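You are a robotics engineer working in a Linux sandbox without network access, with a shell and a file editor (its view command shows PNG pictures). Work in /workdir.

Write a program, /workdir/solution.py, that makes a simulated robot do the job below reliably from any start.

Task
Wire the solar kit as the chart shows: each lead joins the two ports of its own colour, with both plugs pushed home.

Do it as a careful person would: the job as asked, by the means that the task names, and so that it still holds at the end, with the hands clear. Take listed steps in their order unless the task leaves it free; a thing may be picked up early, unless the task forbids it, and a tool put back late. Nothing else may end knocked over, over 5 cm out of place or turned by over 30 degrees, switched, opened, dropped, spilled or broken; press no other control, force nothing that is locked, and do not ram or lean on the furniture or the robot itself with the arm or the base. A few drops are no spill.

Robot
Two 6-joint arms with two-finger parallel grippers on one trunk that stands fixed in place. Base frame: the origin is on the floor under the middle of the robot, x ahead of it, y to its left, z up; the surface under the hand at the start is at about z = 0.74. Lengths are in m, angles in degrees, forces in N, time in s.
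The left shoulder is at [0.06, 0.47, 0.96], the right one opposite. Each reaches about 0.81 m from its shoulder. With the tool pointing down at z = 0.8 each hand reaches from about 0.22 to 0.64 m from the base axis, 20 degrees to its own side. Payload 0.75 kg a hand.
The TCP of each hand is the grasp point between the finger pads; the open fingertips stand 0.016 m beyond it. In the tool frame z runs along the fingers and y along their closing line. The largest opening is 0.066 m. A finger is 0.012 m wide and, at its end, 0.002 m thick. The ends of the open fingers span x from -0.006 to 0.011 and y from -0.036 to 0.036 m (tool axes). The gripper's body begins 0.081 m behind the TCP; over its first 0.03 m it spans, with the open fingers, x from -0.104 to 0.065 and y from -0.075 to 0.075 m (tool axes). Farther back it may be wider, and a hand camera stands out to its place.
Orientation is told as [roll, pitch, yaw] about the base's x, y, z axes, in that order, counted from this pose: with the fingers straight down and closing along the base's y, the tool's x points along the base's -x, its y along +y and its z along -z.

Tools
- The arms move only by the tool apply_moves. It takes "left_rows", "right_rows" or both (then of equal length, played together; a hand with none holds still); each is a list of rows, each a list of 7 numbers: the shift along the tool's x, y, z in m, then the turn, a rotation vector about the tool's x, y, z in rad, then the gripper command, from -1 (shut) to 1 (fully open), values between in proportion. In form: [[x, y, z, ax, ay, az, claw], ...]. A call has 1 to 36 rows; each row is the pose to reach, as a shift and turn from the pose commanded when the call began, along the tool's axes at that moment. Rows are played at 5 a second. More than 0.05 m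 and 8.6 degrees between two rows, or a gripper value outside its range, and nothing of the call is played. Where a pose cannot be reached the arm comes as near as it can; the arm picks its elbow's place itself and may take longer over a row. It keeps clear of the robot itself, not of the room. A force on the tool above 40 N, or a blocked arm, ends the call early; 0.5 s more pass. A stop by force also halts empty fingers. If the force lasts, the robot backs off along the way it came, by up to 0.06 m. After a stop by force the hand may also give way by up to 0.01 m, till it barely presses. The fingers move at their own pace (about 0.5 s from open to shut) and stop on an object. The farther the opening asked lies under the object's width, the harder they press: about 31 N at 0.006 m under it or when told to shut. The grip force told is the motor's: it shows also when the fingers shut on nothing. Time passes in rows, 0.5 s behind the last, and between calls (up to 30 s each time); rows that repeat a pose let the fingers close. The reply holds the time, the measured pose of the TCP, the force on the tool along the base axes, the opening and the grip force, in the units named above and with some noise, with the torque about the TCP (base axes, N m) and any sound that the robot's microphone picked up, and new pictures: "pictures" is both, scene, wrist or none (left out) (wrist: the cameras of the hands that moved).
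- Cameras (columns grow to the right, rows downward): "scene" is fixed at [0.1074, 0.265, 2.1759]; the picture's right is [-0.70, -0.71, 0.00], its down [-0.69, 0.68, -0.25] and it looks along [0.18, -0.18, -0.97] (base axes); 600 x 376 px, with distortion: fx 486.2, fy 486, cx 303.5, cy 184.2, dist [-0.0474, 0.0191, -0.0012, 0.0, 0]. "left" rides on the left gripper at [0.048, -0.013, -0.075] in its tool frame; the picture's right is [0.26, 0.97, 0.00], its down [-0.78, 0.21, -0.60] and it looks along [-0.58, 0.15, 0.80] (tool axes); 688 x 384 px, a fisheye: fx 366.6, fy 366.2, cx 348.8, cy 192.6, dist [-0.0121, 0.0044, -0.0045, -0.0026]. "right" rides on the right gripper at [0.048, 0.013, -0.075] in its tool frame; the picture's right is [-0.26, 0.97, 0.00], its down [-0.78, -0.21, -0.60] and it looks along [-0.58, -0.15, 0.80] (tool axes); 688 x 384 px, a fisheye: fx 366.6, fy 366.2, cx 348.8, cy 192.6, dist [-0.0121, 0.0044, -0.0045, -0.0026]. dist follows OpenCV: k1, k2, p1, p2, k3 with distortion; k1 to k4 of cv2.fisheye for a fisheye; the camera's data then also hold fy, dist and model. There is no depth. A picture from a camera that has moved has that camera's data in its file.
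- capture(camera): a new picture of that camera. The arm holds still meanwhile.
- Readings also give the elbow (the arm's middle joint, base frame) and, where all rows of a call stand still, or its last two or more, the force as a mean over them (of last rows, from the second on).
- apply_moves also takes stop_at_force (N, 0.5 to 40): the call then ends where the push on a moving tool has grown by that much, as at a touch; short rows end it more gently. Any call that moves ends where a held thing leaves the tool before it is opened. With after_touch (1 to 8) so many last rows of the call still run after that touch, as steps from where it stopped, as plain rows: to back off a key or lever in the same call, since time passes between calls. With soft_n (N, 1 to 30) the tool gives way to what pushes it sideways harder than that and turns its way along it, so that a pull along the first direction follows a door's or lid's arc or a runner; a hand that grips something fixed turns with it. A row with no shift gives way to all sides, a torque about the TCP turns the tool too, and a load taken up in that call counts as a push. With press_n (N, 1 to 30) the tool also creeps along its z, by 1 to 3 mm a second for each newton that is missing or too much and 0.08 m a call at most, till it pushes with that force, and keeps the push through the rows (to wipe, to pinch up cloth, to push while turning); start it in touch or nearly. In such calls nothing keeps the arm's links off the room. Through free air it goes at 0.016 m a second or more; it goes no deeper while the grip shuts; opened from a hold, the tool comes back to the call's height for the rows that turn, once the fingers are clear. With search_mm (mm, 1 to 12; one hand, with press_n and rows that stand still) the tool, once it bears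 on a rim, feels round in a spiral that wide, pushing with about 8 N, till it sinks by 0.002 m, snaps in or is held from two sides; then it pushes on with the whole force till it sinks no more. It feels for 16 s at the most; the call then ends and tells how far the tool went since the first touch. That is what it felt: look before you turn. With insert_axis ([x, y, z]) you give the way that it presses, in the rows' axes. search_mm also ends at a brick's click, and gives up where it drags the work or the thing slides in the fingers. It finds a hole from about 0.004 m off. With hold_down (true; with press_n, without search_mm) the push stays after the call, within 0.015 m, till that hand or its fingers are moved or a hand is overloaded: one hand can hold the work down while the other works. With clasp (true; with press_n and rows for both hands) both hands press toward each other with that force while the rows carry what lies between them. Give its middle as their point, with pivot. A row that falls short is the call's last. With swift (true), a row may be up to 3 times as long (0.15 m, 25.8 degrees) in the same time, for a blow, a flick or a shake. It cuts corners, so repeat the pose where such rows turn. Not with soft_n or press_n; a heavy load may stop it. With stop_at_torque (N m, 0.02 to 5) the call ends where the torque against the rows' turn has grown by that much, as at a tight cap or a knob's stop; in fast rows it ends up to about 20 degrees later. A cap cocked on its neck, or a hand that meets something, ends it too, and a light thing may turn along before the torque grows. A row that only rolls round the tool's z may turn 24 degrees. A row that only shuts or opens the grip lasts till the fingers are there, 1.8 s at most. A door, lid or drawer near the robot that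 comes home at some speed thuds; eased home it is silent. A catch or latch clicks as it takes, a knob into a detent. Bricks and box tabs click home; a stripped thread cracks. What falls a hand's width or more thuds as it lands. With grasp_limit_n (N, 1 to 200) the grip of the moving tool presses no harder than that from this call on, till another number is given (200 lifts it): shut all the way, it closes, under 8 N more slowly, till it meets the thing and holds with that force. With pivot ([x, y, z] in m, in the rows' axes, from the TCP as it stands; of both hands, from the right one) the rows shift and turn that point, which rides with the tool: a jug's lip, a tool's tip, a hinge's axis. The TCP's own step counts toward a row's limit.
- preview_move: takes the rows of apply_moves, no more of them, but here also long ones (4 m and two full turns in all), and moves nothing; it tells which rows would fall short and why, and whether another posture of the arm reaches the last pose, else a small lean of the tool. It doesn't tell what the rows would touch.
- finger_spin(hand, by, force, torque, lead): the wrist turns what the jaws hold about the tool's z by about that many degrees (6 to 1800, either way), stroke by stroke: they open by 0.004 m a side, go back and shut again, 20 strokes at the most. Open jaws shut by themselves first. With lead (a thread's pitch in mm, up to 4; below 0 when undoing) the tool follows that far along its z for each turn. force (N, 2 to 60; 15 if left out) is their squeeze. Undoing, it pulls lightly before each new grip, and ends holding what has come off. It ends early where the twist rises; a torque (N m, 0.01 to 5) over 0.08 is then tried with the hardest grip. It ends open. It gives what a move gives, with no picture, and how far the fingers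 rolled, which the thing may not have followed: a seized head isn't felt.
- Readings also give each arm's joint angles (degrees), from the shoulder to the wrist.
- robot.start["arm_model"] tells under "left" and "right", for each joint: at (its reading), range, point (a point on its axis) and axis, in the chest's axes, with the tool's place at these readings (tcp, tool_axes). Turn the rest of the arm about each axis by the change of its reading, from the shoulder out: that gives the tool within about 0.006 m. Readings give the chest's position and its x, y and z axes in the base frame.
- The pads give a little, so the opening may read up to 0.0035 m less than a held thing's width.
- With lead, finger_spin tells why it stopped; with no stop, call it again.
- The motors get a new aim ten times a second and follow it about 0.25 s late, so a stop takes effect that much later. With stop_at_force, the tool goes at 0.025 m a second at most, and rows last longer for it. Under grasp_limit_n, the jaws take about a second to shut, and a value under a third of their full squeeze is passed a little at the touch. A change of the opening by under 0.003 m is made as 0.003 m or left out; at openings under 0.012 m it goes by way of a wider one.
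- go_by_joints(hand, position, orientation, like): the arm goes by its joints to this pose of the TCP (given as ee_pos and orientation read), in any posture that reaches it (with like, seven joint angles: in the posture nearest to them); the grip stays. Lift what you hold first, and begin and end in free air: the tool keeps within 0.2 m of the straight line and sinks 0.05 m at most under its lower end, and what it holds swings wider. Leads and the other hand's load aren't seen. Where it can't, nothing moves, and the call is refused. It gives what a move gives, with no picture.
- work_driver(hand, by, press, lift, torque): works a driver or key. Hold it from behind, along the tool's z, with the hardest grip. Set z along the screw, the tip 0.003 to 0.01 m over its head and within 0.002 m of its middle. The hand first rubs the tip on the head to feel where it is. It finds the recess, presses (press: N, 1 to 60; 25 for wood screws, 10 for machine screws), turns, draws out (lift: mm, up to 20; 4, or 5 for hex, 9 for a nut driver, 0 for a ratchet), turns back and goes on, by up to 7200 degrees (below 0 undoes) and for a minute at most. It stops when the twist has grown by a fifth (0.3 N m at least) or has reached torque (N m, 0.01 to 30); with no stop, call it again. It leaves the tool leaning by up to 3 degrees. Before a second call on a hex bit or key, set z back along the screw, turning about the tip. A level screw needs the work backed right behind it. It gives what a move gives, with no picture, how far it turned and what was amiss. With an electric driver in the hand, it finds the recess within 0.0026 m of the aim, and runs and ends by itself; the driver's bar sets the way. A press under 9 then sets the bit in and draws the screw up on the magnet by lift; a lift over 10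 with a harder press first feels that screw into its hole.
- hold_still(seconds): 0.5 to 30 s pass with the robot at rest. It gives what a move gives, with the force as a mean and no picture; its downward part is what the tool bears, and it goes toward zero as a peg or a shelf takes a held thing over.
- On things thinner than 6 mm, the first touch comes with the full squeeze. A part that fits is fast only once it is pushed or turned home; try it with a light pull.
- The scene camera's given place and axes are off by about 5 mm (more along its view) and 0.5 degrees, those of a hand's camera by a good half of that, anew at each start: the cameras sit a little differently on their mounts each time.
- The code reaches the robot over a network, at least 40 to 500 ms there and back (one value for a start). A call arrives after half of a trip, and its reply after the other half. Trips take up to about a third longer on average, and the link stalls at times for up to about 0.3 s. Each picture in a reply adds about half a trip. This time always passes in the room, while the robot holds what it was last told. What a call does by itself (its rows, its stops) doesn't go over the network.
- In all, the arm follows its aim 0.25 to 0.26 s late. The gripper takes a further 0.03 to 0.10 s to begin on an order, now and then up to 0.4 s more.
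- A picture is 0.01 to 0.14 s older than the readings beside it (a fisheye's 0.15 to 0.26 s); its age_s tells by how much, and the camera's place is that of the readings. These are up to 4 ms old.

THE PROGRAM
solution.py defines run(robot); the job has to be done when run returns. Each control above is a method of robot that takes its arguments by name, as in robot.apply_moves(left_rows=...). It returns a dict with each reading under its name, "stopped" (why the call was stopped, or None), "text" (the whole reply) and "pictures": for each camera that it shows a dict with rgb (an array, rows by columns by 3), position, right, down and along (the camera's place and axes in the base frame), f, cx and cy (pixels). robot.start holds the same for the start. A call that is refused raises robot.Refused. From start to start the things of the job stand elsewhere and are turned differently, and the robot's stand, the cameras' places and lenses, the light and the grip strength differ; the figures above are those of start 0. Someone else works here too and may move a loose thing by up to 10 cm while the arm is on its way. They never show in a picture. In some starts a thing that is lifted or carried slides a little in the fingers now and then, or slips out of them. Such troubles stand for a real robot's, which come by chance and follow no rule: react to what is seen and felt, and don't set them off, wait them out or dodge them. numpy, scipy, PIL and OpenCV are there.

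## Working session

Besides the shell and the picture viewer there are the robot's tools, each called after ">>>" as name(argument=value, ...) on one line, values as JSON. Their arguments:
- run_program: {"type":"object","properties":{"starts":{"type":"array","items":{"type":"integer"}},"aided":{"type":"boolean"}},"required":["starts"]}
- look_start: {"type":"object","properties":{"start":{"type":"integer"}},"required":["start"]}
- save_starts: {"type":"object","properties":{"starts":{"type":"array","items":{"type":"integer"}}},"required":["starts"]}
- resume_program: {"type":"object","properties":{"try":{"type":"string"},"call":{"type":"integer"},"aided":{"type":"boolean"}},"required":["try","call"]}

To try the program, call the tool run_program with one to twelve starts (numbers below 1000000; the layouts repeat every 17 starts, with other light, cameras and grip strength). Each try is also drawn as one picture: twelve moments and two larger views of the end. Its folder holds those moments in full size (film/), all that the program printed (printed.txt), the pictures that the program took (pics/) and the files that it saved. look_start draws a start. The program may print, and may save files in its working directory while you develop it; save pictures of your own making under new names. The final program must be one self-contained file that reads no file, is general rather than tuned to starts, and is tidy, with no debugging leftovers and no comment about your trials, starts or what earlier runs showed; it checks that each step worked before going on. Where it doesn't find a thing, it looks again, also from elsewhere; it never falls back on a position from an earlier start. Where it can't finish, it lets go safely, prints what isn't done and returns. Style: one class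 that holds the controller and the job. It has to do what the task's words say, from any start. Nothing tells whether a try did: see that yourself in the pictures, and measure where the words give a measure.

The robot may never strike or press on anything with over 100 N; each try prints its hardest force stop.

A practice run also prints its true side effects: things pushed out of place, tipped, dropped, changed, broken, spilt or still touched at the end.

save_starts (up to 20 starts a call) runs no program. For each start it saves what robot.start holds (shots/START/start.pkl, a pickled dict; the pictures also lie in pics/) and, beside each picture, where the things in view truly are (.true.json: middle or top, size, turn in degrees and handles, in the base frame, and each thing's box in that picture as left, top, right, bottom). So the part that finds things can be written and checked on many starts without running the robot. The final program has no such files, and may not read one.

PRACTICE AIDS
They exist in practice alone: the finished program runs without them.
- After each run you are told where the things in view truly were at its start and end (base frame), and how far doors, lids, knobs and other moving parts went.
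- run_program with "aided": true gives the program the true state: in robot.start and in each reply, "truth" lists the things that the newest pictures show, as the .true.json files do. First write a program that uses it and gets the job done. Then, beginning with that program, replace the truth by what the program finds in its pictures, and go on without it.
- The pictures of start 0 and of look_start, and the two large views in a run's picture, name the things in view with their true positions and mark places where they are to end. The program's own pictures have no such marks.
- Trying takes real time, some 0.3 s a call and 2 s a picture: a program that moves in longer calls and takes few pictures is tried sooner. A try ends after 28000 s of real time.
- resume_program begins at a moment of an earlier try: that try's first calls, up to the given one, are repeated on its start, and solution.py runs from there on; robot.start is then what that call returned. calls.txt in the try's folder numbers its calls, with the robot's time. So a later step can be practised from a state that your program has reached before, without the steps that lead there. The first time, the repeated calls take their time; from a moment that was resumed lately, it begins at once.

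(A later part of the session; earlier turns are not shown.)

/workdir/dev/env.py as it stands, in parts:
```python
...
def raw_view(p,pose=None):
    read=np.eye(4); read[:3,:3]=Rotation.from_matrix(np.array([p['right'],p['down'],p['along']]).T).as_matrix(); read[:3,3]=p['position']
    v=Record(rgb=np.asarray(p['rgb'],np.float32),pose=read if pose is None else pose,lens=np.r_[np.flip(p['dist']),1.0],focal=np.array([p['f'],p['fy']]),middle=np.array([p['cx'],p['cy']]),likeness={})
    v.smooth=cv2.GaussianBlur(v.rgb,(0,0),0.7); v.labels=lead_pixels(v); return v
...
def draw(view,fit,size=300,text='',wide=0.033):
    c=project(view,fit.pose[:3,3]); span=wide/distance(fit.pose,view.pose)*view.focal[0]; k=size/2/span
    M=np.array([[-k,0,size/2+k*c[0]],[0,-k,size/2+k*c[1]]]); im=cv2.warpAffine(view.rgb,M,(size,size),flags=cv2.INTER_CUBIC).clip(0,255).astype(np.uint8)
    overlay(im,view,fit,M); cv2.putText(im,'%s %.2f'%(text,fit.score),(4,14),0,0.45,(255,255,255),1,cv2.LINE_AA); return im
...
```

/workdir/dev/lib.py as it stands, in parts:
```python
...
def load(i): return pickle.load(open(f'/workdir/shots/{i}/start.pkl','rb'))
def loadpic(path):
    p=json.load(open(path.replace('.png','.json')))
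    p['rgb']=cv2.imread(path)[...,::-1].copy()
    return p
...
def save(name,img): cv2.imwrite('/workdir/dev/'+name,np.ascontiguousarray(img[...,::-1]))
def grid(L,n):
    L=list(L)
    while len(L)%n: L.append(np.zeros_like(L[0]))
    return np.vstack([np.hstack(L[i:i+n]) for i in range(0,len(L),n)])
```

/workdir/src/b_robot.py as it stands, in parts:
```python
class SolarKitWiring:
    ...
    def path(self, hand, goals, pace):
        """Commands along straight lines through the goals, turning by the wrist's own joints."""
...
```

```bash
cd /workdir; sed -n 1,130p runs/007_start3/printed.txt | cut -c1-230
```

```text
 21    34 CAL 49 [535.8   0.  782. ] -0.71 [('yel', 379, 4), ('red', 271, 5), ('whi', 180, 4), ('yel', 102, 4), ('red', 66, 3), ('whi', 30, 3), ('ora', -6, 3), ('gre', -42, 2), ('blu', -78, 4), ('pur', -114, 3), ('ora', -181, 2), 
        [ 1.  -0.2  0.3 -0.7 -2.2  0.3] [ 0.9  0.1 -3.6] [-0.2  0.2  0.1]
        [-1.1 -0.3  0.1  0.9  2.3  1.5] [-0.4  1.3  2.5] [0.1 0.2 0.2]
 23    39   scan l [420.  60.] yel(401,285,-138)0.81 yel(421,233,31)0.55 whi(480,-16,18)1.00 whi(462,41,18)1.00 blu(446,-234,21)1.00 pur(389,55,-17)1.00 pur(406,113,-15)1.00
 25    43   scan l [420. 240.] yel(440,241,25)1.00 yel(410,292,27)1.00 gre(424,405,21)0.60 pur(389,54,-20)1.00 pur(406,113,-18)1.00
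 27    46   scan l [420. 420.] yel(406,290,30)0.77 yel(425,235,22)0.64 whi(433,670,14)0.59 gre(445,347,16)0.91 gre(422,403,18)1.00 pur(405,112,-20)1.00
 29    51   scan r [420. -60.] yel(437,238,-156)0.98 red(490,-134,-4)1.00 red(484,-78,-5)1.00 whi(480,-17,18)1.00 pur(389,54,-17)1.00 pur(406,112,-15)1.00
 31    55   scan r [ 420. -240.] red(506,-132,13)0.62 whi(445,35,24)0.56 blu(474,-288,24)1.00 blu(446,-234,24)1.00 pur(389,53,-16)1.00
 33    58   scan r [ 420. -420.] whi(433,-689,92)0.87 ora(450,-451,-18)1.00 ora(470,-394,-18)1.00
 35    62   scan r [ 432.9 -688.9] whi(436,-949,85)0.70 ora(461,-391,-13)0.92 ora(442,-448,-17)0.87
 37    66   scan l [445.3  34.6] yel(434,238,-149)0.89 yel(403,287,-140)0.85 whi(480,-16,18)1.00 whi(462,41,18)1.00 blu(474,-288,22)1.00 blu(447,-235,22)1.00 pur(389,55,-17)1.00 pur(406,113,-16)1.00
 37    66 PICK right whi(480,-16,18)1.00 lean 42 twist 0 worth 17.7
 40            fit pick white 1.00 [-0.6  0.2  0.5] [-0.1  0.3  0.2]
 41    80      pick r P[457.  -22.4 782.4] miss[ 0.3 -0.9  0.6][ 0.  -0.  -0.2] F[-7.1, -10.5, 5.3] op 30.0 
 42    82      pick r P[468.1 -20.4 770.6] miss[-0.6  0.4  0.5][ 0.  -0.  -0.1] F[-7.5, -9.4, 5.8] op 30.0 
 43    83      pick r P[474.6 -16.7 763.2] miss[ 0.5 -0.9 -1. ][-0.  -0.2 -0.1] F[-7.5, -11.0, 5.9] op 30.0 
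 44    85      set_fingers r P[474.8 -15.9 763.3] miss[ 0.4 -1.7 -1.1][-0.1 -0.5 -0.1] F[-7.2, -11.0, 5.5] op 12.9 
 44    85 INSERT right white 31 roll 20 worth 7.7
 46            fit measure_hold white 0.78 [ 1.8  0.8 -2.3] [-0.1 -1.7  0.6]
 47    91      insert r P[479.2  26.9 797.6] miss[ 1.5 -1.9  0.5][ 0.1 -0.2 -0.3] F[-8.2, -13.4, 5.0] op 12.9 
 48    92      insert r P[492.3  24.6 798.3] miss[ 0.4  0.2 -0.2][-0.1  0.1 -0.2] F[-9.0, -14.3, 5.1] op 12.9 
 49            fit measure_hold white 0.86 [-0.2  0.  -0.2] [-0.2 -0.5  0.4]
 50    95      insert r P[500.5  26.8 797.7] miss[ 0.4 -2.3  0.6][-0.  0. -0.] F[-9.3, -15.0, 4.2] op 12.9 
 51    97      push r P[506.4  25.6 799. ] miss[ 1.5 -1.2 -0.6][-0.  -0.  -0.2] F[-10.6, -15.3, 4.6] op 12.9 
 52    98      push r P[507.6  28.6 797.5] miss[ 7.3 -4.3  0.9][ 0.2 -0.5 -0.4] F[-14.6, -18.1, 6.9] op 12.9 
 53   100      push r P[507.7  33.2 795.6] miss[12.2 -8.9  2.7][ 0.1 -0.6 -1.2] F[-15.2, -17.7, 5.8] op 12.9 
 54   101      push r P[507.9  35.6 795. ] miss[ 16.  -11.3   3.4][ 0.1 -0.9 -1.3] F[-17.2, -18.9, 5.2] op 12.9 
 55   102      push r P[508.   37.8 794.3] miss[ 19.9 -13.6   4.1][ 0.1 -0.9 -1.7] F[-17.5, -18.4, 5.5] op 12.9 
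 56   104      push r P[508.3  42.  792.9] miss[ 23.6 -17.8   5.5][ 0.1 -1.  -2. ] F[-20.0, -20.2, 5.8] op 12.9 
 57   105      push r P[508.4  45.  792.3] miss[ 27.5 -20.8   6.1][-0.  -1.2 -2.2] F[-21.8, -20.5, 6.6] op 12.9 
 58   107      insert r P[508.   28.3 779.2] miss[ 6.9 -4.  19.2][ 1.1 -1.  -0.3] F[10.6, 20.7, -10.3] op 12.9 
 59   109      set_fingers r P[514.7  21.3 780.5] miss[ 0.2  3.  17.9][ 0.9 -0.8  0.4] F[9.8, 15.9, -7.0] op 25.8 
 61            fit insert white 0.46 [ 4.4 -3.6  0.6] [ 4.5 -0.5 -4.5]
 61   111 NOT WIRED white
 64   119   scan r [ 436.5 -948.6] whi(435,-1206,-101)0.64
 66   124   scan l [462.   41.2] yel(440,240,24)1.00 yel(410,291,29)1.00 whi(511,40,13)1.00 whi(464,40,167)0.75 blu(447,-235,23)1.00 blu(473,-287,27)1.00 pur(389,54,-17)1.00 pur(406,113,-16)1.00
 68   128   scan l [420.   0.] yel(435,239,-146)0.97 red(509,-71,-12)1.00 whi(512,40,11)1.00 whi(469,41,166)0.88 blu(446,-235,22)1.00 blu(466,-290,18)0.66 pur(389,54,-17)1.00 pur(400,114,-14)0.74
   relay to [0.3 0.1] -20.0 room 0.017999999999999995
 68   128 PICK left whi(464,40,167)0.75 lean -34 twist 0 worth 5.8
 70            fit pick white 0.58 [ 1.1 -1.2  1.1] [ 1.1 -0.1  7.6]
the white plug is not where it was
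 72   137   scan l [490.6  40.6] yel(441,240,24)1.00 yel(404,287,-140)0.85 red(492,-133,-5)1.00 whi(512,40,12)1.00 whi(465,42,3)1.00 blu(474,-289,25)0.71 blu(447,-235,24)0.96 pur(407,112,-16)1.00
 72   137 PICK left whi(512,40,12)1.00 lean 42 twist 0 worth 20.6
 74            fit pick white 1.00 [-1.5  0.3  0.8] [-0.9 -0.1 -0.3]
 75   145      pick l P[486.6  35.2 782. ] miss[ 1.6 -0.1  1.2][-0.1 -0.1  0.1] F[-8.7, 12.1, 5.2] op 30.0 
 76   146      pick l P[498.7  35.9 771.8] miss[-0.1  1.4 -0.4][-0.2 -0.   0.1] F[-9.4, 11.5, 5.7] op 30.0 
 77   148      pick l P[506.3  38.2 762.2] miss[0.2 0.6 0.3][0.  0.3 0.2] F[-8.6, 12.5, 5.7] op 30.0 
 78   149      set_fingers l P[506.6  37.8 762.1] miss[-0.1  1.   0.4][0.3 0.4 0.2] F[-3.7, 5.3, 4.4] op 12.9 
 78   149 INSERT left white 30 roll 0 worth 12.0
 80            fit measure_hold white 0.82 [0.3 0.5 0.5] [ 0.4 -0.4  0.1]
 81   155      insert l P[479.2  29.5 796.1] miss[2.9 1.2 0.4][-0.  -0.1  0.4] F[-8.3, 9.9, 4.0] op 12.9 
 82   156      insert l P[493.4  29.9 796.6] miss[ 0.6  0.7 -0.1][0.3 0.2 0.1] F[-8.3, 11.5, 4.1] op 12.9 
 83            fit measure_hold white 0.81 [-0.1  0.4 -0.4] [0.7 0.7 0.2]
 84   159      insert l P[501.7  28.4 796.2] miss[0.3 1.8 0.6][-0.2 -0.3  0. ] F[-8.9, 11.4, 3.4] op 12.9 
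 85   160      push l P[507.3  30.4 796.3] miss[ 1.7 -0.3  0.5][-0.1 -0.3 -0. ] F[-10.9, 11.8, 4.6] op 12.9 
 86   162      push l P[508.6  28.1 795.6] miss[7.4 1.9 1.2][-0.1 -0.7 -0.6] F[-23.9, 23.8, 12.1] op 12.9 
 87   163      push l P[508.4  27.9 795.5] miss[12.6  2.1  1.3][-0.3 -1.  -1.1] F[-2.9, 1.3, 2.6] op 12.9 ['stopped in row 3 (left hand): the force on the tool passed its limit at 40 N (the readings are from after the stop); the c
 88   165      insert l P[508.5  27.8 794.4] miss[7.4 2.2 2.4][-0.2 -0.3 -0.6] F[-9.1, 0.7, 8.8] op 12.9 
 89   168      set_fingers l P[508.2  28.  794.7] miss[7.8 2.  2.1][-0.3 -0.4 -0.9] F[-3.6, 4.1, -0.5] op 25.8 
 91            fit insert white 0.56 [-2.7  2.8 -0.7] [0.1 0.8 0.1]
 91   170 NOT WIRED white
 94   174   scan l [420.  60.] yel(404,287,-141)0.85 whi(466,49,9)1.00 whi(507,38,13)1.00 blu(447,-235,21)1.00 pur(390,54,-17)1.00 pur(407,112,-16)1.00
 96   178   scan l [420. 240.] yel(441,240,24)1.00 yel(411,292,28)1.00 gre(413,397,-142)0.76 pur(389,54,-20)1.00 pur(407,112,-18)1.00
 98   182   scan l [420. 420.] yel(410,292,29)1.00 yel(430,237,23)0.74 whi(440,671,15)0.56 gre(444,347,17)1.00 gre(423,403,18)0.96 pur(406,112,-20)1.00
100   189   scan r [420. -60.] yel(440,239,-159)0.96 red(491,-133,-7)1.00 red(510,-71,-11)1.00 whi(507,38,11)1.00 pur(390,54,-17)1.00 pur(407,112,-15)1.00
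102   193   scan r [ 420. -240.] red(507,-133,12)0.63 whi(446,45,12)0.66 blu(474,-288,23)1.00 blu(447,-234,23)1.00 pur(389,54,-15)0.96
104   196   scan r [ 420. -420.] whi(429,-691,95)0.89 ora(450,-451,-19)1.00 ora(470,-394,-18)1.00
106   200   scan r [ 428.7 -690.7] whi(516,-907,132)0.76 ora(457,-391,-16)0.82 ora(438,-448,-16)0.78
108   205   scan l [445.6  45.2] yel(435,238,-149)0.90 yel(404,287,-140)0.83 whi(466,49,7)1.00 whi(507,39,14)1.00 blu(447,-234,23)1.00 blu(473,-286,29)1.00 pur(389,54,-17)1.00 pur(407,113,-15)1.00
108   205 PICK left whi(507,39,14)1.00 lean 42 twist 0 worth 19.3
110            fit pick white 1.00 [-1.2  0.2  0.8] [-0.9  0.  -0.6]
111   212      pick l P[482.5  31.2 784.7] miss[ 1.3  2.3 -1.3][ 0.1  0.2 -0.1] F[-7.4, 9.6, 4.9] op 30.0 
112   214      pick l P[495.9  37.2 771.3] miss[-1.6 -1.2  0.2][-0.4 -0.1  0.2] F[-7.7, 12.5, 4.9] op 30.0 
113   215      pick l P[501.9  36.2 762.4] miss[0.2 1.5 0.2][ 0.1 -0.1  0.2] F[-9.6, 12.5, 5.7] op 30.0 
114   217      set_fingers l P[502.   35.9 762.3] miss[0.  1.8 0.2][ 0.2 -0.1  0.1] F[-8.2, 11.7, 4.7] op 12.9 
114   217 INSERT left white 30 roll 0 worth 12.0
116            fit measure_hold white 0.81 [ 0.5  1.2 -0.2] [ 0.9 -0.1  0.2]
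117   223      insert l P[480.8  28.1 798.3] miss[ 1.1  1.9 -1.1][ 0.  -0.   0.3] F[-7.0, 9.7, 3.9] op 12.9 
118   224      insert l P[494.2  29.8 796.1] miss[-0.3  0.1  1.1][0.1 0.1 0.1] F[-8.8, 11.4, 3.8] op 12.9 
119            fit measure_hold white 0.84 [ 0.2 -0.2  0. ] [ 0.7 -0.5 -0.1]
120   226      insert l P[501.4  29.8 797.9] miss[ 0.4  0.3 -0.7][ 0.1 -0.  -0.2] F[-8.7, 12.1, 4.0] op 12.9 
121   228      push l P[507.1  28.3 797.1] miss[1.7 1.8 0.1][ 0.2  0.  -0.1] F[-10.1, 11.9, 3.7] op 12.9 
122   229      push l P[507.7  27.1 796.3] miss[8.1 2.9 0.9][-0.2 -0.4 -0.3] F[-20.6, 21.0, 10.7] op 12.9 
123   231      push l P[507.1  26.3 796. ] miss[13.7  3.7  1.2][-0.1 -0.9 -0.8] F[-3.4, 2.7, 0.6] op 12.9 ['stopped in row 3 (left hand): the force on the tool passed its limit at 40 N (the readings are from after the stop); the c
124   232      insert l P[507.   23.2 794.4] miss[8.8 6.8 2.8][-0.2 -0.9  0.3] F[-14.3, 13.6, 5.8] op 12.9 
125   235      set_fingers l P[506.7  23.2 794.2] miss[9.1 6.9 3. ][-0.2 -1.   0.3] F[-2.4, 4.9, 0.1] op 25.8 
127            fit insert white 0.50 [-1.3 -3.7 -1.7] [ 0.  -0.1  1.3]
127   236 NOT WIRED white
130   241   scan r [ 515.9 -906.9] whi(496,-1060,87)0.67
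132   245   scan l [465.8  48.8] yel(441,240,23)1.00 yel(406,289,-142)0.88 whi(509,31,10)1.00 whi(465,49,8)1.00 blu(447,-235,23)1.00 blu(475,-289,24)0.57 pur(390,54,-17)1.00 pur(407,113,-15)1.00
132   245 PICK left whi(509,31,10)1.00 lean 42 twist 0 worth 19.2
134            fit pick white 1.00 [-1.1 -0.2  0.8] [-1.   0.3 -0.7]
135   253      pick l P[484.   25.2 782.6] miss[1.6 1.7 0.7][-0.1  0.   0.4] F[-7.7, 11.8, 4.1] op 30.0 
136   255      pick l P[497.   28.8 770.9] miss[-0.8 -0.2  0.5][ 0.1 -0.   0. ] F[-9.3, 11.8, 5.8] op 30.0 
137   256      pick l P[504.3  29.1 762.3] miss[-0.1  0.8  0.2][-0.   0.1 -0.1] F[-9.7, 13.1, 4.8] op 30.0 
138   258      set_fingers l P[504.4  28.9 762.1] miss[-0.2  1.   0.4][ 0.1  0.1 -0.1] F[-4.3, 4.1, 4.1] op 12.9 
138   258 INSERT left white 30 roll 0 worth 12.0
140            fit measure_hold white 0.83 [ 0.5  0.9 -0.3] [ 0.6 -0.4  0.1]
141   263      insert l P[480.5  27.  797. ] miss[1.6 3.1 0.2][ 0.2 -0.1  0.3] F[-8.3, 10.8, 4.1] op 12.9 
142   265      insert l P[494.3  31.7 795.6] miss[-0.1 -1.7  1.7][ 0.1 -0.2  0.2] F[-8.6, 10.4, 4.2] op 12.9 
143            fit measure_hold white 0.86 [-0.4 -0.   0.1] [ 0.5 -0.2 -0. ]
144   267      insert l P[501.6  27.3 797.6] miss[ 1.   2.8 -0.4][0.  0.2 0.1] F[-8.4, 12.5, 3.2] op 12.9 
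145   269      push l P[508.3  30.7 796.5] miss[ 1.3 -0.7  0.7][-0.1 -0.3  0.1] F[-10.5, 12.6, 5.5] op 12.9 
146   270      push l P[509.2  29.  796.4] miss[7.4 1.  0.8][-0.1 -0.8 -0.2] F[-21.9, 20.7, 9.1] op 12.9 
147   272      push l P[509.5  28.4 796.3] miss[12.1  1.5  0.8][-0.4 -1.  -0.8] F[-5.1, 5.5, 2.0] op 12.9 ['stopped in row 3 (left hand): the force on the tool passed its limit at 40 N (the readings are from after the stop); the c
148   273      insert l P[509.6  28.1 796.2] miss[7.  1.8 0.9][-0.2 -1.  -0.9] F[-14.3, 10.9, 8.9] op 12.9 
149   276      set_fingers l P[509.4  28.3 796.3] miss[7.2 1.6 0.8][-0.2 -1.1 -1. ] F[-3.7, 4.9, -0.1] op 25.8 
151            fit insert white 0.39 [-1.9  1.  -0.6] [ 0.8  1.8 -3.2]
151   278 NOT WIRED white
the right hand cannot reach [ 0.4 -1.   0.9]
the right hand cannot reach [ 0.4 -1.   0.9]
the right hand cannot reach [ 0.4 -1.   0.9]
154   283   scan l [433.6 375. ] yel(411,292,28)1.00 yel(439,241,25)0.58 whi(464,51,-179)0.95 gre(443,347,17)1.00 gre(423,404,20)1.00 pur(406,113,-20)1.00 pur(389,55,-20)1.00
156   289   scan l [420.   0.] yel(438,239,-151)0.95 red(510,-68,-10)1.00 whi(508,39,12)1.00 whi(465,50,9)1.00 blu(448,-234,23)1.00 blu(470,-289,21)0.79 pur(390,54,-17)1.00 pur(405,113,-15)0.91
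   relay to [ 0.4 -0.1] -20.0 room 0.025
156   289 PICK left gre(443,347,17)1.00 lean 42 twist 0 worth 10.0
158            fit pick green 1.00 [ 3.3  0.1 -2.1] [0.7 0.8 2.8]
159   299      pick l P[423.4 338.7 778.4] miss[1.9 1.5 1.7][ 0.2 -0.2  0.5] F[-4.5, 3.4, 5.0] op 30.0 
160   300      pick l P[436.8 345.3 769.9] miss[-1.5 -1.4 -1.8][-0.2  0.2 -0.1] F[-5.4, 1.9, 5.0] op 30.0 
161   302      pick l P[442.5 345.8 759. ] miss[0.4 0.8 0.3][-0.2  0.1 -0.1] F[-5.7, 1.9, 5.0] op 30.0 
162   303      set_fingers l P[443.  345.4 758.8] miss[-0.1  1.3  0.5][-0.   0.1 -0. ] F[-5.5, 3.1, 5.5] op 12.9 
162   303 LAY left [400. -80.] -20
164            fit measure_hold green 0.80 [1.  1.  1.8] [ 0.8  0.2 -0.7]
167   315      set_fingers l P[394.5 -79.3 760.7] miss[ 0.4  0.2 -0. ][ 0.  -0.1 -0. ] F[-0.1, 1.6, 0.1] op 27.7 
172   329   scan r [400. -80.] yel(433,235,26)0.92 red(492,-133,-8)1.00 red(509,-68,-10)1.00 whi(509,38,15)1.00 gre(396,-79,-45)1.00 pur(402,113,-15)0.85 pur(383,56,-19)0.73
174   331   scan l [423.1 403.6] yel(424,234,22)0.60 yel(410,289,32)0.74 whi(441,669,10)0.60 gre(384,293,73)1.00 pur(406,112,-20)1.00
174   331 PICK left gre(384,293,73)1.00 lean 42 twist 0 worth 17.5
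177            fit pick green 0.60 [ 1.9  1.1 -0.7] [1.6 0.3 2.3]
178   345      pick l P[378.5 272.1 780.4] miss[-0.4  0.9  1. ][ 0.1  0.2 -0. ] F[1.4, -2.8, 3.6] op 29.7 
179   346      pick l P[380.8 281.7 770.7] miss[ 0.   1.7 -1.1][ 0.1  0.  -0.1] F[0.5, -4.0, 7.1] op 29.7 
```

View /workdir/runs/007_start3/film.png

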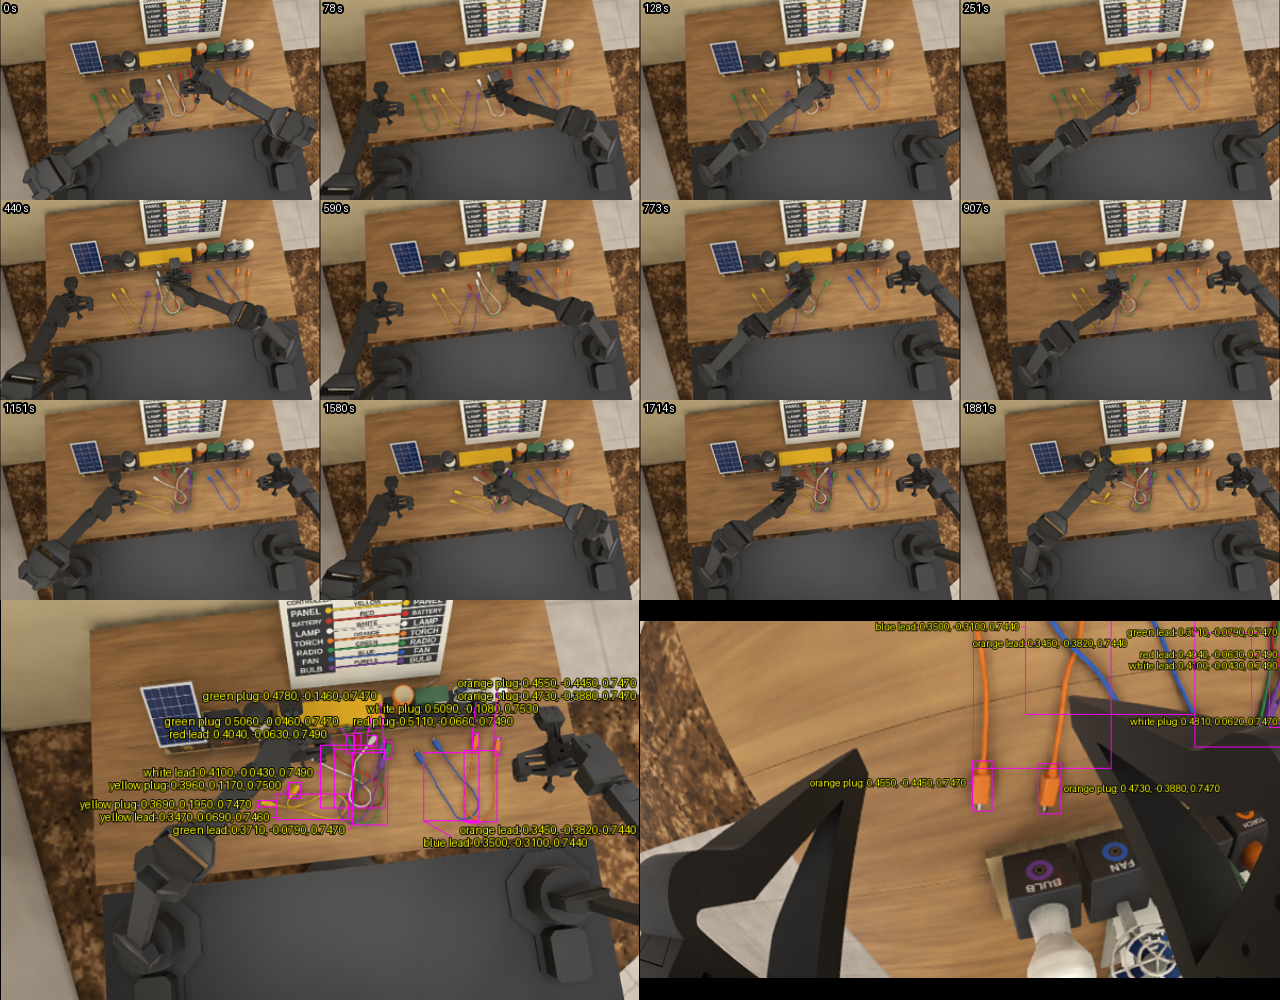

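```bash
cd /workdir && grep -E "INSERT|push |WIRED" runs/007_start3/printed.txt | cut -c1-150 | sed -n 25,200p
```

```text
181   349 INSERT left green -41 roll -30 worth 7.5
188   362      push l P[500.5 -33.4 795.6] miss[0.8 0.6 0.2][-0.1  0.   0.2] F[-7.9, 8.9, 6.5] op 12.9 
189   364      push l P[501.3 -35.2 794.1] miss[7.1 2.4 1.8][ 0.2 -0.3  0.1] F[-16.7, 17.2, 11.7] op 12.9 
190   365      push l P[501.8 -38.1 790.3] miss[11.6  5.2  5.5][ 0.  -0.6  0.2] F[-19.9, 19.1, 11.1] op 12.9 
191   367      push l P[502.1 -39.5 788.5] miss[15.3  6.5  7.4][ 0.  -0.8  0.5] F[-20.0, 18.9, 10.6] op 12.9 
192   368      push l P[503.3 -41.5 785.8] miss[18.1  8.5 10. ][-0.2 -1.2  0.7] F[-21.1, 20.5, 9.6] op 12.9 
193   369      push l P[504.1 -43.3 784. ] miss[21.2 10.3 11.9][-0.2 -1.4  0.8] F[-22.3, 18.2, 8.0] op 12.9 
194   370      push l P[504.2 -51.7 788.5] miss[25.1 18.7  7.4][-0.4 -0.7  2.5] F[-14.5, 11.4, 6.2] op 12.9 
198   376 NOT WIRED green
219   418 INSERT right green -42 roll 0 worth 12.0
226   429      push r P[514.4 -41.2 797.1] miss[ 0.2 -0.2 -0.5][-0.1 -0.1  0. ] F[-10.5, -13.6, 3.9] op 12.9 
227   431      push r P[518.8 -40.4 796.1] miss[ 2.9 -1.1  0.6][ 0.4 -0.2  0.2] F[-13.7, -16.2, 4.0] op 12.9 
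228   432      push r P[519.1 -39.8 795.8] miss[ 7.6 -1.7  0.9][ 0.8 -0.7  0.6] F[-21.9, -22.8, 10.0] op 12.9 
229   434      push r P[519.1 -40.  795. ] miss[11.5 -1.5  1.6][ 1.1 -1.1  0.8] F[-3.7, -5.7, 0.9] op 12.9 ['stopped in row 3 (right hand): the force 
233   438 NOT WIRED green
304   590 INSERT right red 66 roll 30 worth 2.9
312   604      push r P[508.2  56.4 794.5] miss[-0.   1.5  1.2][0.1 0.  0.2] F[-7.9, -12.9, 6.1] op 12.9 
313   605      push r P[514.8  58.  794.7] miss[ 0.4 -0.1  1. ][-0.1 -0.1 -0.2] F[-9.9, -16.1, 6.2] op 12.9 
314   606      push r P[515.3  59.1 795.2] miss[ 4.8 -1.3  0.5][-0.  -0.3 -0.3] F[-16.4, -23.5, 10.7] op 12.9 
315   608      push r P[515.3  60.1 794.5] miss[ 8.8 -2.4  1.2][ 0.3 -0.6  0.1] F[1.2, 4.6, 2.3] op 12.9 ['stopped in row 3 (right hand): the force on
319   613 NOT WIRED red
341   661 INSERT left red 66 roll 0 worth 12.0
365   711 INSERT left red 66 roll 0 worth 12.0
372   723      push l P[509.   64.6 795.1] miss[ 1.1  0.1 -0.4][0.  0.  0.2] F[-7.6, 7.4, 3.2] op 12.9 
373   724      push l P[509.7  63.7 794.2] miss[7.5 1.  0.5][ 0.1 -0.5 -0.5] F[-24.4, 21.3, 11.9] op 12.9 
374   726      push l P[509.6  63.5 794.1] miss[12.5  1.1  0.6][ 0.  -0.7 -1.1] F[-0.9, -0.7, 2.4] op 12.9 ['stopped in row 3 (left hand): the force o
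378   731 NOT WIRED red
399   774 INSERT left red 66 roll 0 worth 12.0
406   786      push l P[508.9  65.2 798.8] miss[ 0.5 -0.4 -0.9][ 0.1 -0.1  0.1] F[-8.4, 8.7, 5.3] op 12.9 
407   788      push l P[510.3  63.6 797.7] miss[6.1 1.1 0.2][ 0.1 -0.5 -0.3] F[-21.2, 19.0, 9.9] op 12.9 
408   789      push l P[510.5  63.1 797.1] miss[10.9  1.5  0.8][-0.2 -0.8 -0.8] F[-2.8, 3.0, 2.4] op 12.9 ['stopped in row 3 (left hand): the force on
412   795 NOT WIRED red
433   838 INSERT left red 66 roll 0 worth 12.0
440   850      push l P[508.2  64.7 796.6] miss[ 0.1  1.  -1. ][0.3 0.1 0.2] F[-8.5, 9.2, 3.3] op 12.9 
441   851      push l P[509.7  63.9 795.2] miss[5.6 1.8 0.3][ 0.  -0.2 -0.1] F[-19.1, 16.4, 7.9] op 12.9 
442   852      push l P[509.8  62.9 794.8] miss[10.6  2.7  0.7][-0.  -0.7 -0.7] F[-25.8, 21.6, 13.3] op 12.9 
443   854      push l P[509.7  62.9 794.8] miss[14.7  2.7  0.7][ 0.1 -1.  -1.3] F[-0.8, -0.5, 2.7] op 12.9 ['stopped in row 2 (left hand): the force o
447   860 NOT WIRED red
468   904 INSERT left red 66 roll 0 worth 12.0
475   916      push l P[508.4  64.  799.6] miss[-0.2  0.7 -0.9][-0.1 -0.2 -0.1] F[-9.1, 11.0, 3.1] op 12.9 
476   917      push l P[510.3  61.6 797.2] miss[4.9 3.  1.6][-0.3 -0.7 -0.2] F[-12.1, 12.4, 4.3] op 12.9 
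477   918      push l P[510.1  58.3 795.2] miss[10.1  6.2  3.6][-0.5 -0.9  0.4] F[-15.3, 12.2, 4.1] op 12.9 
478   920      push l P[510.3  55.7 794.3] miss[13.9  8.8  4.4][-0.3 -1.2  0.6] F[-19.5, 15.6, 4.4] op 12.9 
479   921      push l P[510.6  52.  792.5] miss[17.6 12.5  6.3][-0.3 -1.4  1. ] F[-20.7, 16.2, 5.1] op 12.9 
480   922      push l P[510.5  48.9 791.4] miss[21.7 15.5  7.3][-0.4 -1.5  1.3] F[-23.1, 17.8, 5.0] op 12.9 
481   924      push l P[510.6  45.6 790.1] miss[25.6 18.7  8.7][-0.4 -1.7  1.5] F[-25.3, 19.1, 5.6] op 12.9 
485   929 NOT WIRED red
506   974 INSERT left red 66 roll 0 worth 12.0
513   986      push l P[509.6  65.5 795.2] miss[ 0.6 -0.3 -0. ][-0.1 -0.1  0.2] F[-8.4, 9.8, 4.3] op 12.9 
514   987      push l P[510.1  64.4 794.1] miss[7.1 0.7 1.1][-0.1 -0.6 -0.2] F[-22.0, 20.1, 12.4] op 12.9 
515   989      push l P[509.7  63.7 793.5] miss[12.5  1.5  1.7][-0.3 -1.  -0.6] F[-2.1, 0.9, 0.8] op 12.9 ['stopped in row 3 (left hand): the force on
519   994 NOT WIRED red
552  1072 INSERT right purple -114 roll 0 worth 12.0
577  1127 INSERT right purple -114 roll 0 worth 12.0
818  1689 INSERT left yellow 103 roll 0 worth 12.0
825  1704      push l P[511.1 100.4 795.2] miss[3.8 1.3 0.2][ 0.1 -0.2  0. ] F[-16.2, 15.5, 8.5] op 12.9 
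826  1705      push l P[511.3  99.3 794.4] miss[10.5  2.2  1. ][-0.1 -0.6 -0.6] F[-28.6, 22.2, 14.2] op 12.9 
827  1706      push l P[511.2  99.3 794. ] miss[15.6  2.3  1.4][ 0.  -0.7 -1.2] F[0.7, -3.8, 2.1] op 12.9 ['stopped in row 2 (left hand): the force on
831  1712 NOT WIRED yellow
854  1764 INSERT left yellow 103 roll 0 worth 12.0
861  1778      push l P[509.8 101.1 796.2] miss[3.3 0.7 0.5][ 0.1 -0.5 -0.1] F[-17.3, 15.1, 8.3] op 12.9 
862  1779      push l P[510.2  99.9 795.1] miss[10.   1.8  1.6][-0.2 -0.7 -0.3] F[-27.7, 20.0, 14.8] op 12.9 
863  1780      push l P[509.9  99.7 794.5] miss[15.2  1.9  2.2][-0.1 -0.8 -1. ] F[3.1, -5.5, 1.2] op 12.9 ['stopped in row 2 (left hand): the force on
867  1786 NOT WIRED yellow
```

```bash
cd /workdir/dev && cat >> env.py <<'E'
class Run:
    def __init__(s,name):
        s.dir=glob.glob(f'/workdir/runs/{name}*')[0]; s.log=pickle.load(open(s.dir+'/log.pkl','rb')); s.V={v['n']:v for v in s.log['views']}
    def view(s,n):
        d=s.V[n]; v=raw_view(loadpic(f"{s.dir}/pics/{n:03d}_{d['hand']}.png"),d['pose']); v.__dict__.update(d); return v
    def fits(s,caller=None): return [Record(**f) for f in s.log['fits'] if caller is None or f['caller'] in caller]
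E
cat > t.py <<'E'
exec(open('env.py').read())
R=Run('007'); face=R.log['end']['face']; ports=R.log['end']['ports']
L=[]
for f in R.fits(('measure_hold','insert'))[:15]:
    v=R.view(f.n); im=draw(v,f,320,str(f.n),0.028); L.append(im)
save('o.png',grid(L,5))
E
python t.py
```

```text
Traceback (most recent call last):
  File "/workdir/dev/t.py", line 5, in <module>
    v=R.view(f.n); im=draw(v,f,320,str(f.n),0.028); L.append(im)
  File "<string>", line 26, in view
  File "/workdir/dev/lib.py", line 4, in loadpic
    p=json.load(open(path.replace('.png','.json')))
                ~~~~^^^^^^^^^^^^^^^^^^^^^^^^^^^^^^
FileNotFoundError: [Errno 2] No such file or directory: '/workdir/runs/007_start3/pics/046_right.json'
```

View /workdir/dev/o.png

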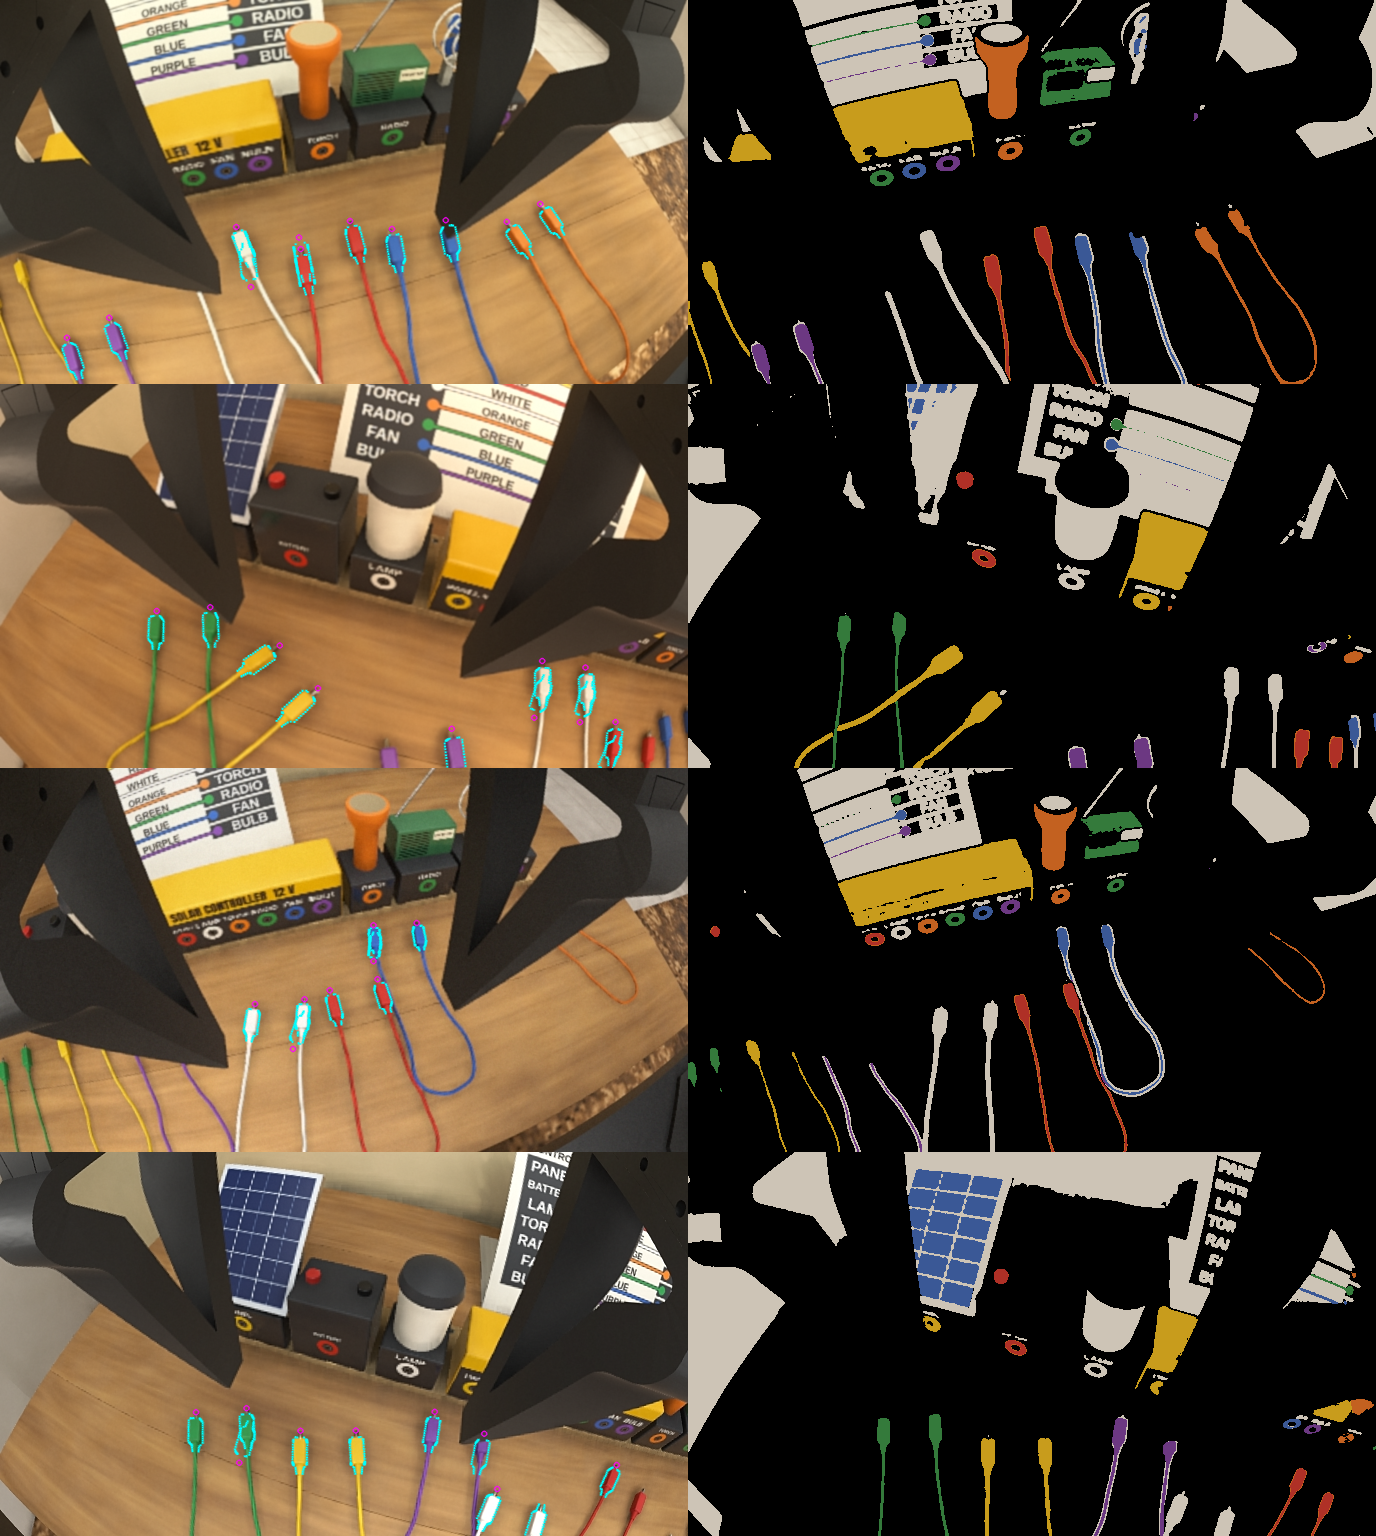

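```bash
cd /workdir && ls runs/007_start3/pics | grep png | wc -l; ls runs/007_start3/pics | grep png | tr '\n' ' '; ls -la runs/007_start3; df -h /workdir | tail -1; grep -E "slipped|squarely|not where|not found|cannot|stopped on|no hand" runs/007_start3/printed.txt | sort | uniq -c
```

```text
341
000_left.png 000_right.png 000_scene.png 002_left.png 003_right.png 006_left.png 007_right.png 010_left.png 011_right.png 014_left.png 015_right.png 017_left.png 018_right.png 021_left.png 022_right.png 025_left.png 026_right.png 029_left.png 032_left.png 034_left.png 037_right.png 039_right.png 042_right.png 044_right.png 047_left.png 052_right.png 060_right.png 063_right.png 078_right.png 079_scene.png 082_right.png 084_left.png 087_left.png 089_left.png 092_left.png 094_left.png 102_left.png 105_left.png 114_left.png 115_scene.png 117_left.png 119_left.png 122_left.png 124_right.png 127_right.png 129_right.png 131_right.png 134_left.png 136_left.png 143_left.png 146_left.png 155_left.png 156_scene.png 158_right.png 160_left.png 163_left.png 169_left.png 173_left.png 181_left.png 182_scene.png 184_left.png 186_left.png 189_left.png 195_left.png 201_scene.png 204_right.png 206_left.png 210_left.png 217_left.png 220_left.png 233_left.png 234_scene.png 236_left.png 238_left.png 240_left.png 242_right.png 245_right.png 247_right.png 249_right.png 251_right.png 258_right.png 261_right.png 270_right.png 271_scene.png 274_left.png 276_left.png 278_left.png 280_right.png 283_right.png 285_right.png 287_right.png 289_right.png 292_right.png 294_right.png 297_right.png 299_right.png 301_right.png 303_right.png 305_right.png 307_right.png 310_right.png 312_right.png 314_right.png 316_right.png 318_right.png 320_right.png 328_right.png 333_scene.png 336_left.png 339_right.png 341_right.png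 349_right.png 352_right.png 361_right.png 362_scene.png 365_left.png 367_left.png 369_left.png 371_right.png 373_right.png 375_right.png 378_left.png 380_left.png 386_left.png 390_left.png 392_left.png 394_left.png 397_right.png 399_right.png 401_right.png 403_left.png 405_left.png 411_left.png 414_left.png 423_left.png 424_scene.png 426_left.png 428_left.png 430_left.png 432_right.png 434_right.png 436_right.png 438_left.png 440_left.png 447_left.png 450_left.png 458_left.png 459_scene.png 461_left.png 463_left.png 465_left.png 467_right.png 469_right.png 471_right.png 473_left.png 475_left.png 482_left.png 485_left.png 494_left.png 495_scene.png 497_left.png 499_left.png 501_left.png 503_right.png 505_right.png 507_right.png 509_left.png 511_left.png 518_left.png 521_left.png 533_left.png 534_scene.png 536_left.png 538_left.png 540_left.png 542_right.png 544_right.png 546_right.png 548_left.png 550_left.png 556_left.png 560_left.png 568_left.png 569_scene.png 571_left.png 574_left.png 576_left.png 583_left.png 588_scene.png 591_right.png 594_left.png 597_right.png 603_right.png 608_left.png 611_left.png 613_left.png 615_right.png 617_right.png 619_right.png 621_right.png 623_right.png 629_right.png 632_right.png 637_left.png 640_left.png 642_left.png 644_right.png 646_right.png 648_right.png 650_right.png 653_left.png 655_left.png 657_left.png 659_right.png 661_right.png 663_right.png 665_right.png 669_left.png 671_left.png 673_left.png 675_right.png 677_right.png 679_right.png 681_right.png 684_left.png 686_left.png 688_left.png 690_right.png 692_right.png 694_right.png 697_right.png 700_left.png 702_left.png 704_left.png 706_right.png 708_right.png 710_right.png 712_right.png 715_left.png 717_left.png 719_left.png 721_right.png 723_right.png 725_right.png 728_right.png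 731_left.png 733_left.png 735_left.png 737_right.png 739_right.png 741_right.png 743_right.png 746_left.png 748_left.png 750_left.png 752_right.png 754_right.png 756_right.png 758_right.png 762_left.png 764_left.png 766_left.png 768_right.png 770_right.png 772_right.png 774_right.png 777_left.png 779_left.png 781_left.png 783_right.png 785_right.png 787_right.png 789_right.png 793_left.png 795_left.png 797_left.png 799_right.png 801_right.png 803_right.png 805_right.png 808_left.png 810_left.png 812_left.png 814_right.png 816_right.png 818_right.png 820_right.png 823_left.png 825_left.png 827_left.png 830_right.png 832_right.png 834_right.png 836_right.png 839_left.png 841_left.png 843_left.png 845_right.png 847_right.png 849_right.png 851_right.png 854_left.png 856_left.png 858_left.png 860_right.png 862_right.png 864_right.png 867_right.png 870_left.png 872_left.png 878_left.png 881_left.png 889_left.png 890_scene.png 892_left.png 894_left.png 896_left.png 898_right.png 900_right.png 902_right.png 904_left.png 906_left.png 908_left.png 914_left.png 917_left.png 925_left.png 926_scene.png 928_left.png 930_left.png 932_left.png 934_right.png 936_right.png 938_right.png 940_left.png 942_left.png 945_left.png 947_left.png 954_left.png 959_scene.png 962_left.png 964_left.png total 4252
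drwxr-xr-x 4 agent agent    4096 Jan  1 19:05 .
drwxr-xr-x 7 agent agent    4096 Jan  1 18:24 ..
-rw-r--r-- 1 agent agent   20609 Jan  1  1970 calls.txt
drwxr-xr-x 2 agent agent    4096 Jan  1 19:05 film
-rw-r--r-- 1 agent agent 1585284 Jan  1  1970 film.png
-rw-r--r-- 1 agent agent 2570420 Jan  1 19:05 log.pkl
drwxr-xr-x 2 agent agent   24576 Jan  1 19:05 pics
-rw-r--r-- 1 agent agent   70515 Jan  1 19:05 printed.txt
-rw-r--r-- 1 agent agent   45881 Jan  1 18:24 solution.py
/dev/vda        252G  1.9G   80G   3% /
      4 the green plug is not where it was
      2 the purple plug has slipped
      5 the purple plugs were not found
      1 the red plug has slipped
      1 the right hand cannot reach [ 0.4 -0.   0.9]
      3 the right hand cannot reach [ 0.4 -1.   0.9]
      1 the white plug is not where it was
```

```bash
cd /workdir/dev && python - <<'E'
s=open('env.py').read()
s=s.replace("""s.V={v['n']:v for v in s.log['views']}""","""s.V={v['n']:v for v in s.log['views']}
        files=sorted((f for f in glob.glob(s.dir+'/pics/*.png') if not os.path.basename(f).startswith('000')),key=lambda f:int(os.path.basename(f).split('_')[0]))
        ns=[i+1 for i,c in enumerate(s.log['calls']) if c[0]=='capture']; s.file=dict(zip(ns[::-1],files[::-1]))""")
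s=s.replace("""loadpic(f"{s.dir}/pics/{n:03d}_{d['hand']}.png")""","loadpic(s.file[n])")
open('env.py','w').write(s)
E
cat > t.py <<'E'
exec(open('env.py').read())
R=Run('007'); face=R.log['end']['face']; ports=R.log['end']['ports']
L=[]
for f in R.fits(('measure_hold',))[:30]:
    v=R.view(f.n); im=draw(v,f,266,str(f.n),0.028); L.append(im)
save('o.png',grid(L,6))
E
python t.py
```

```text
(no output)
```

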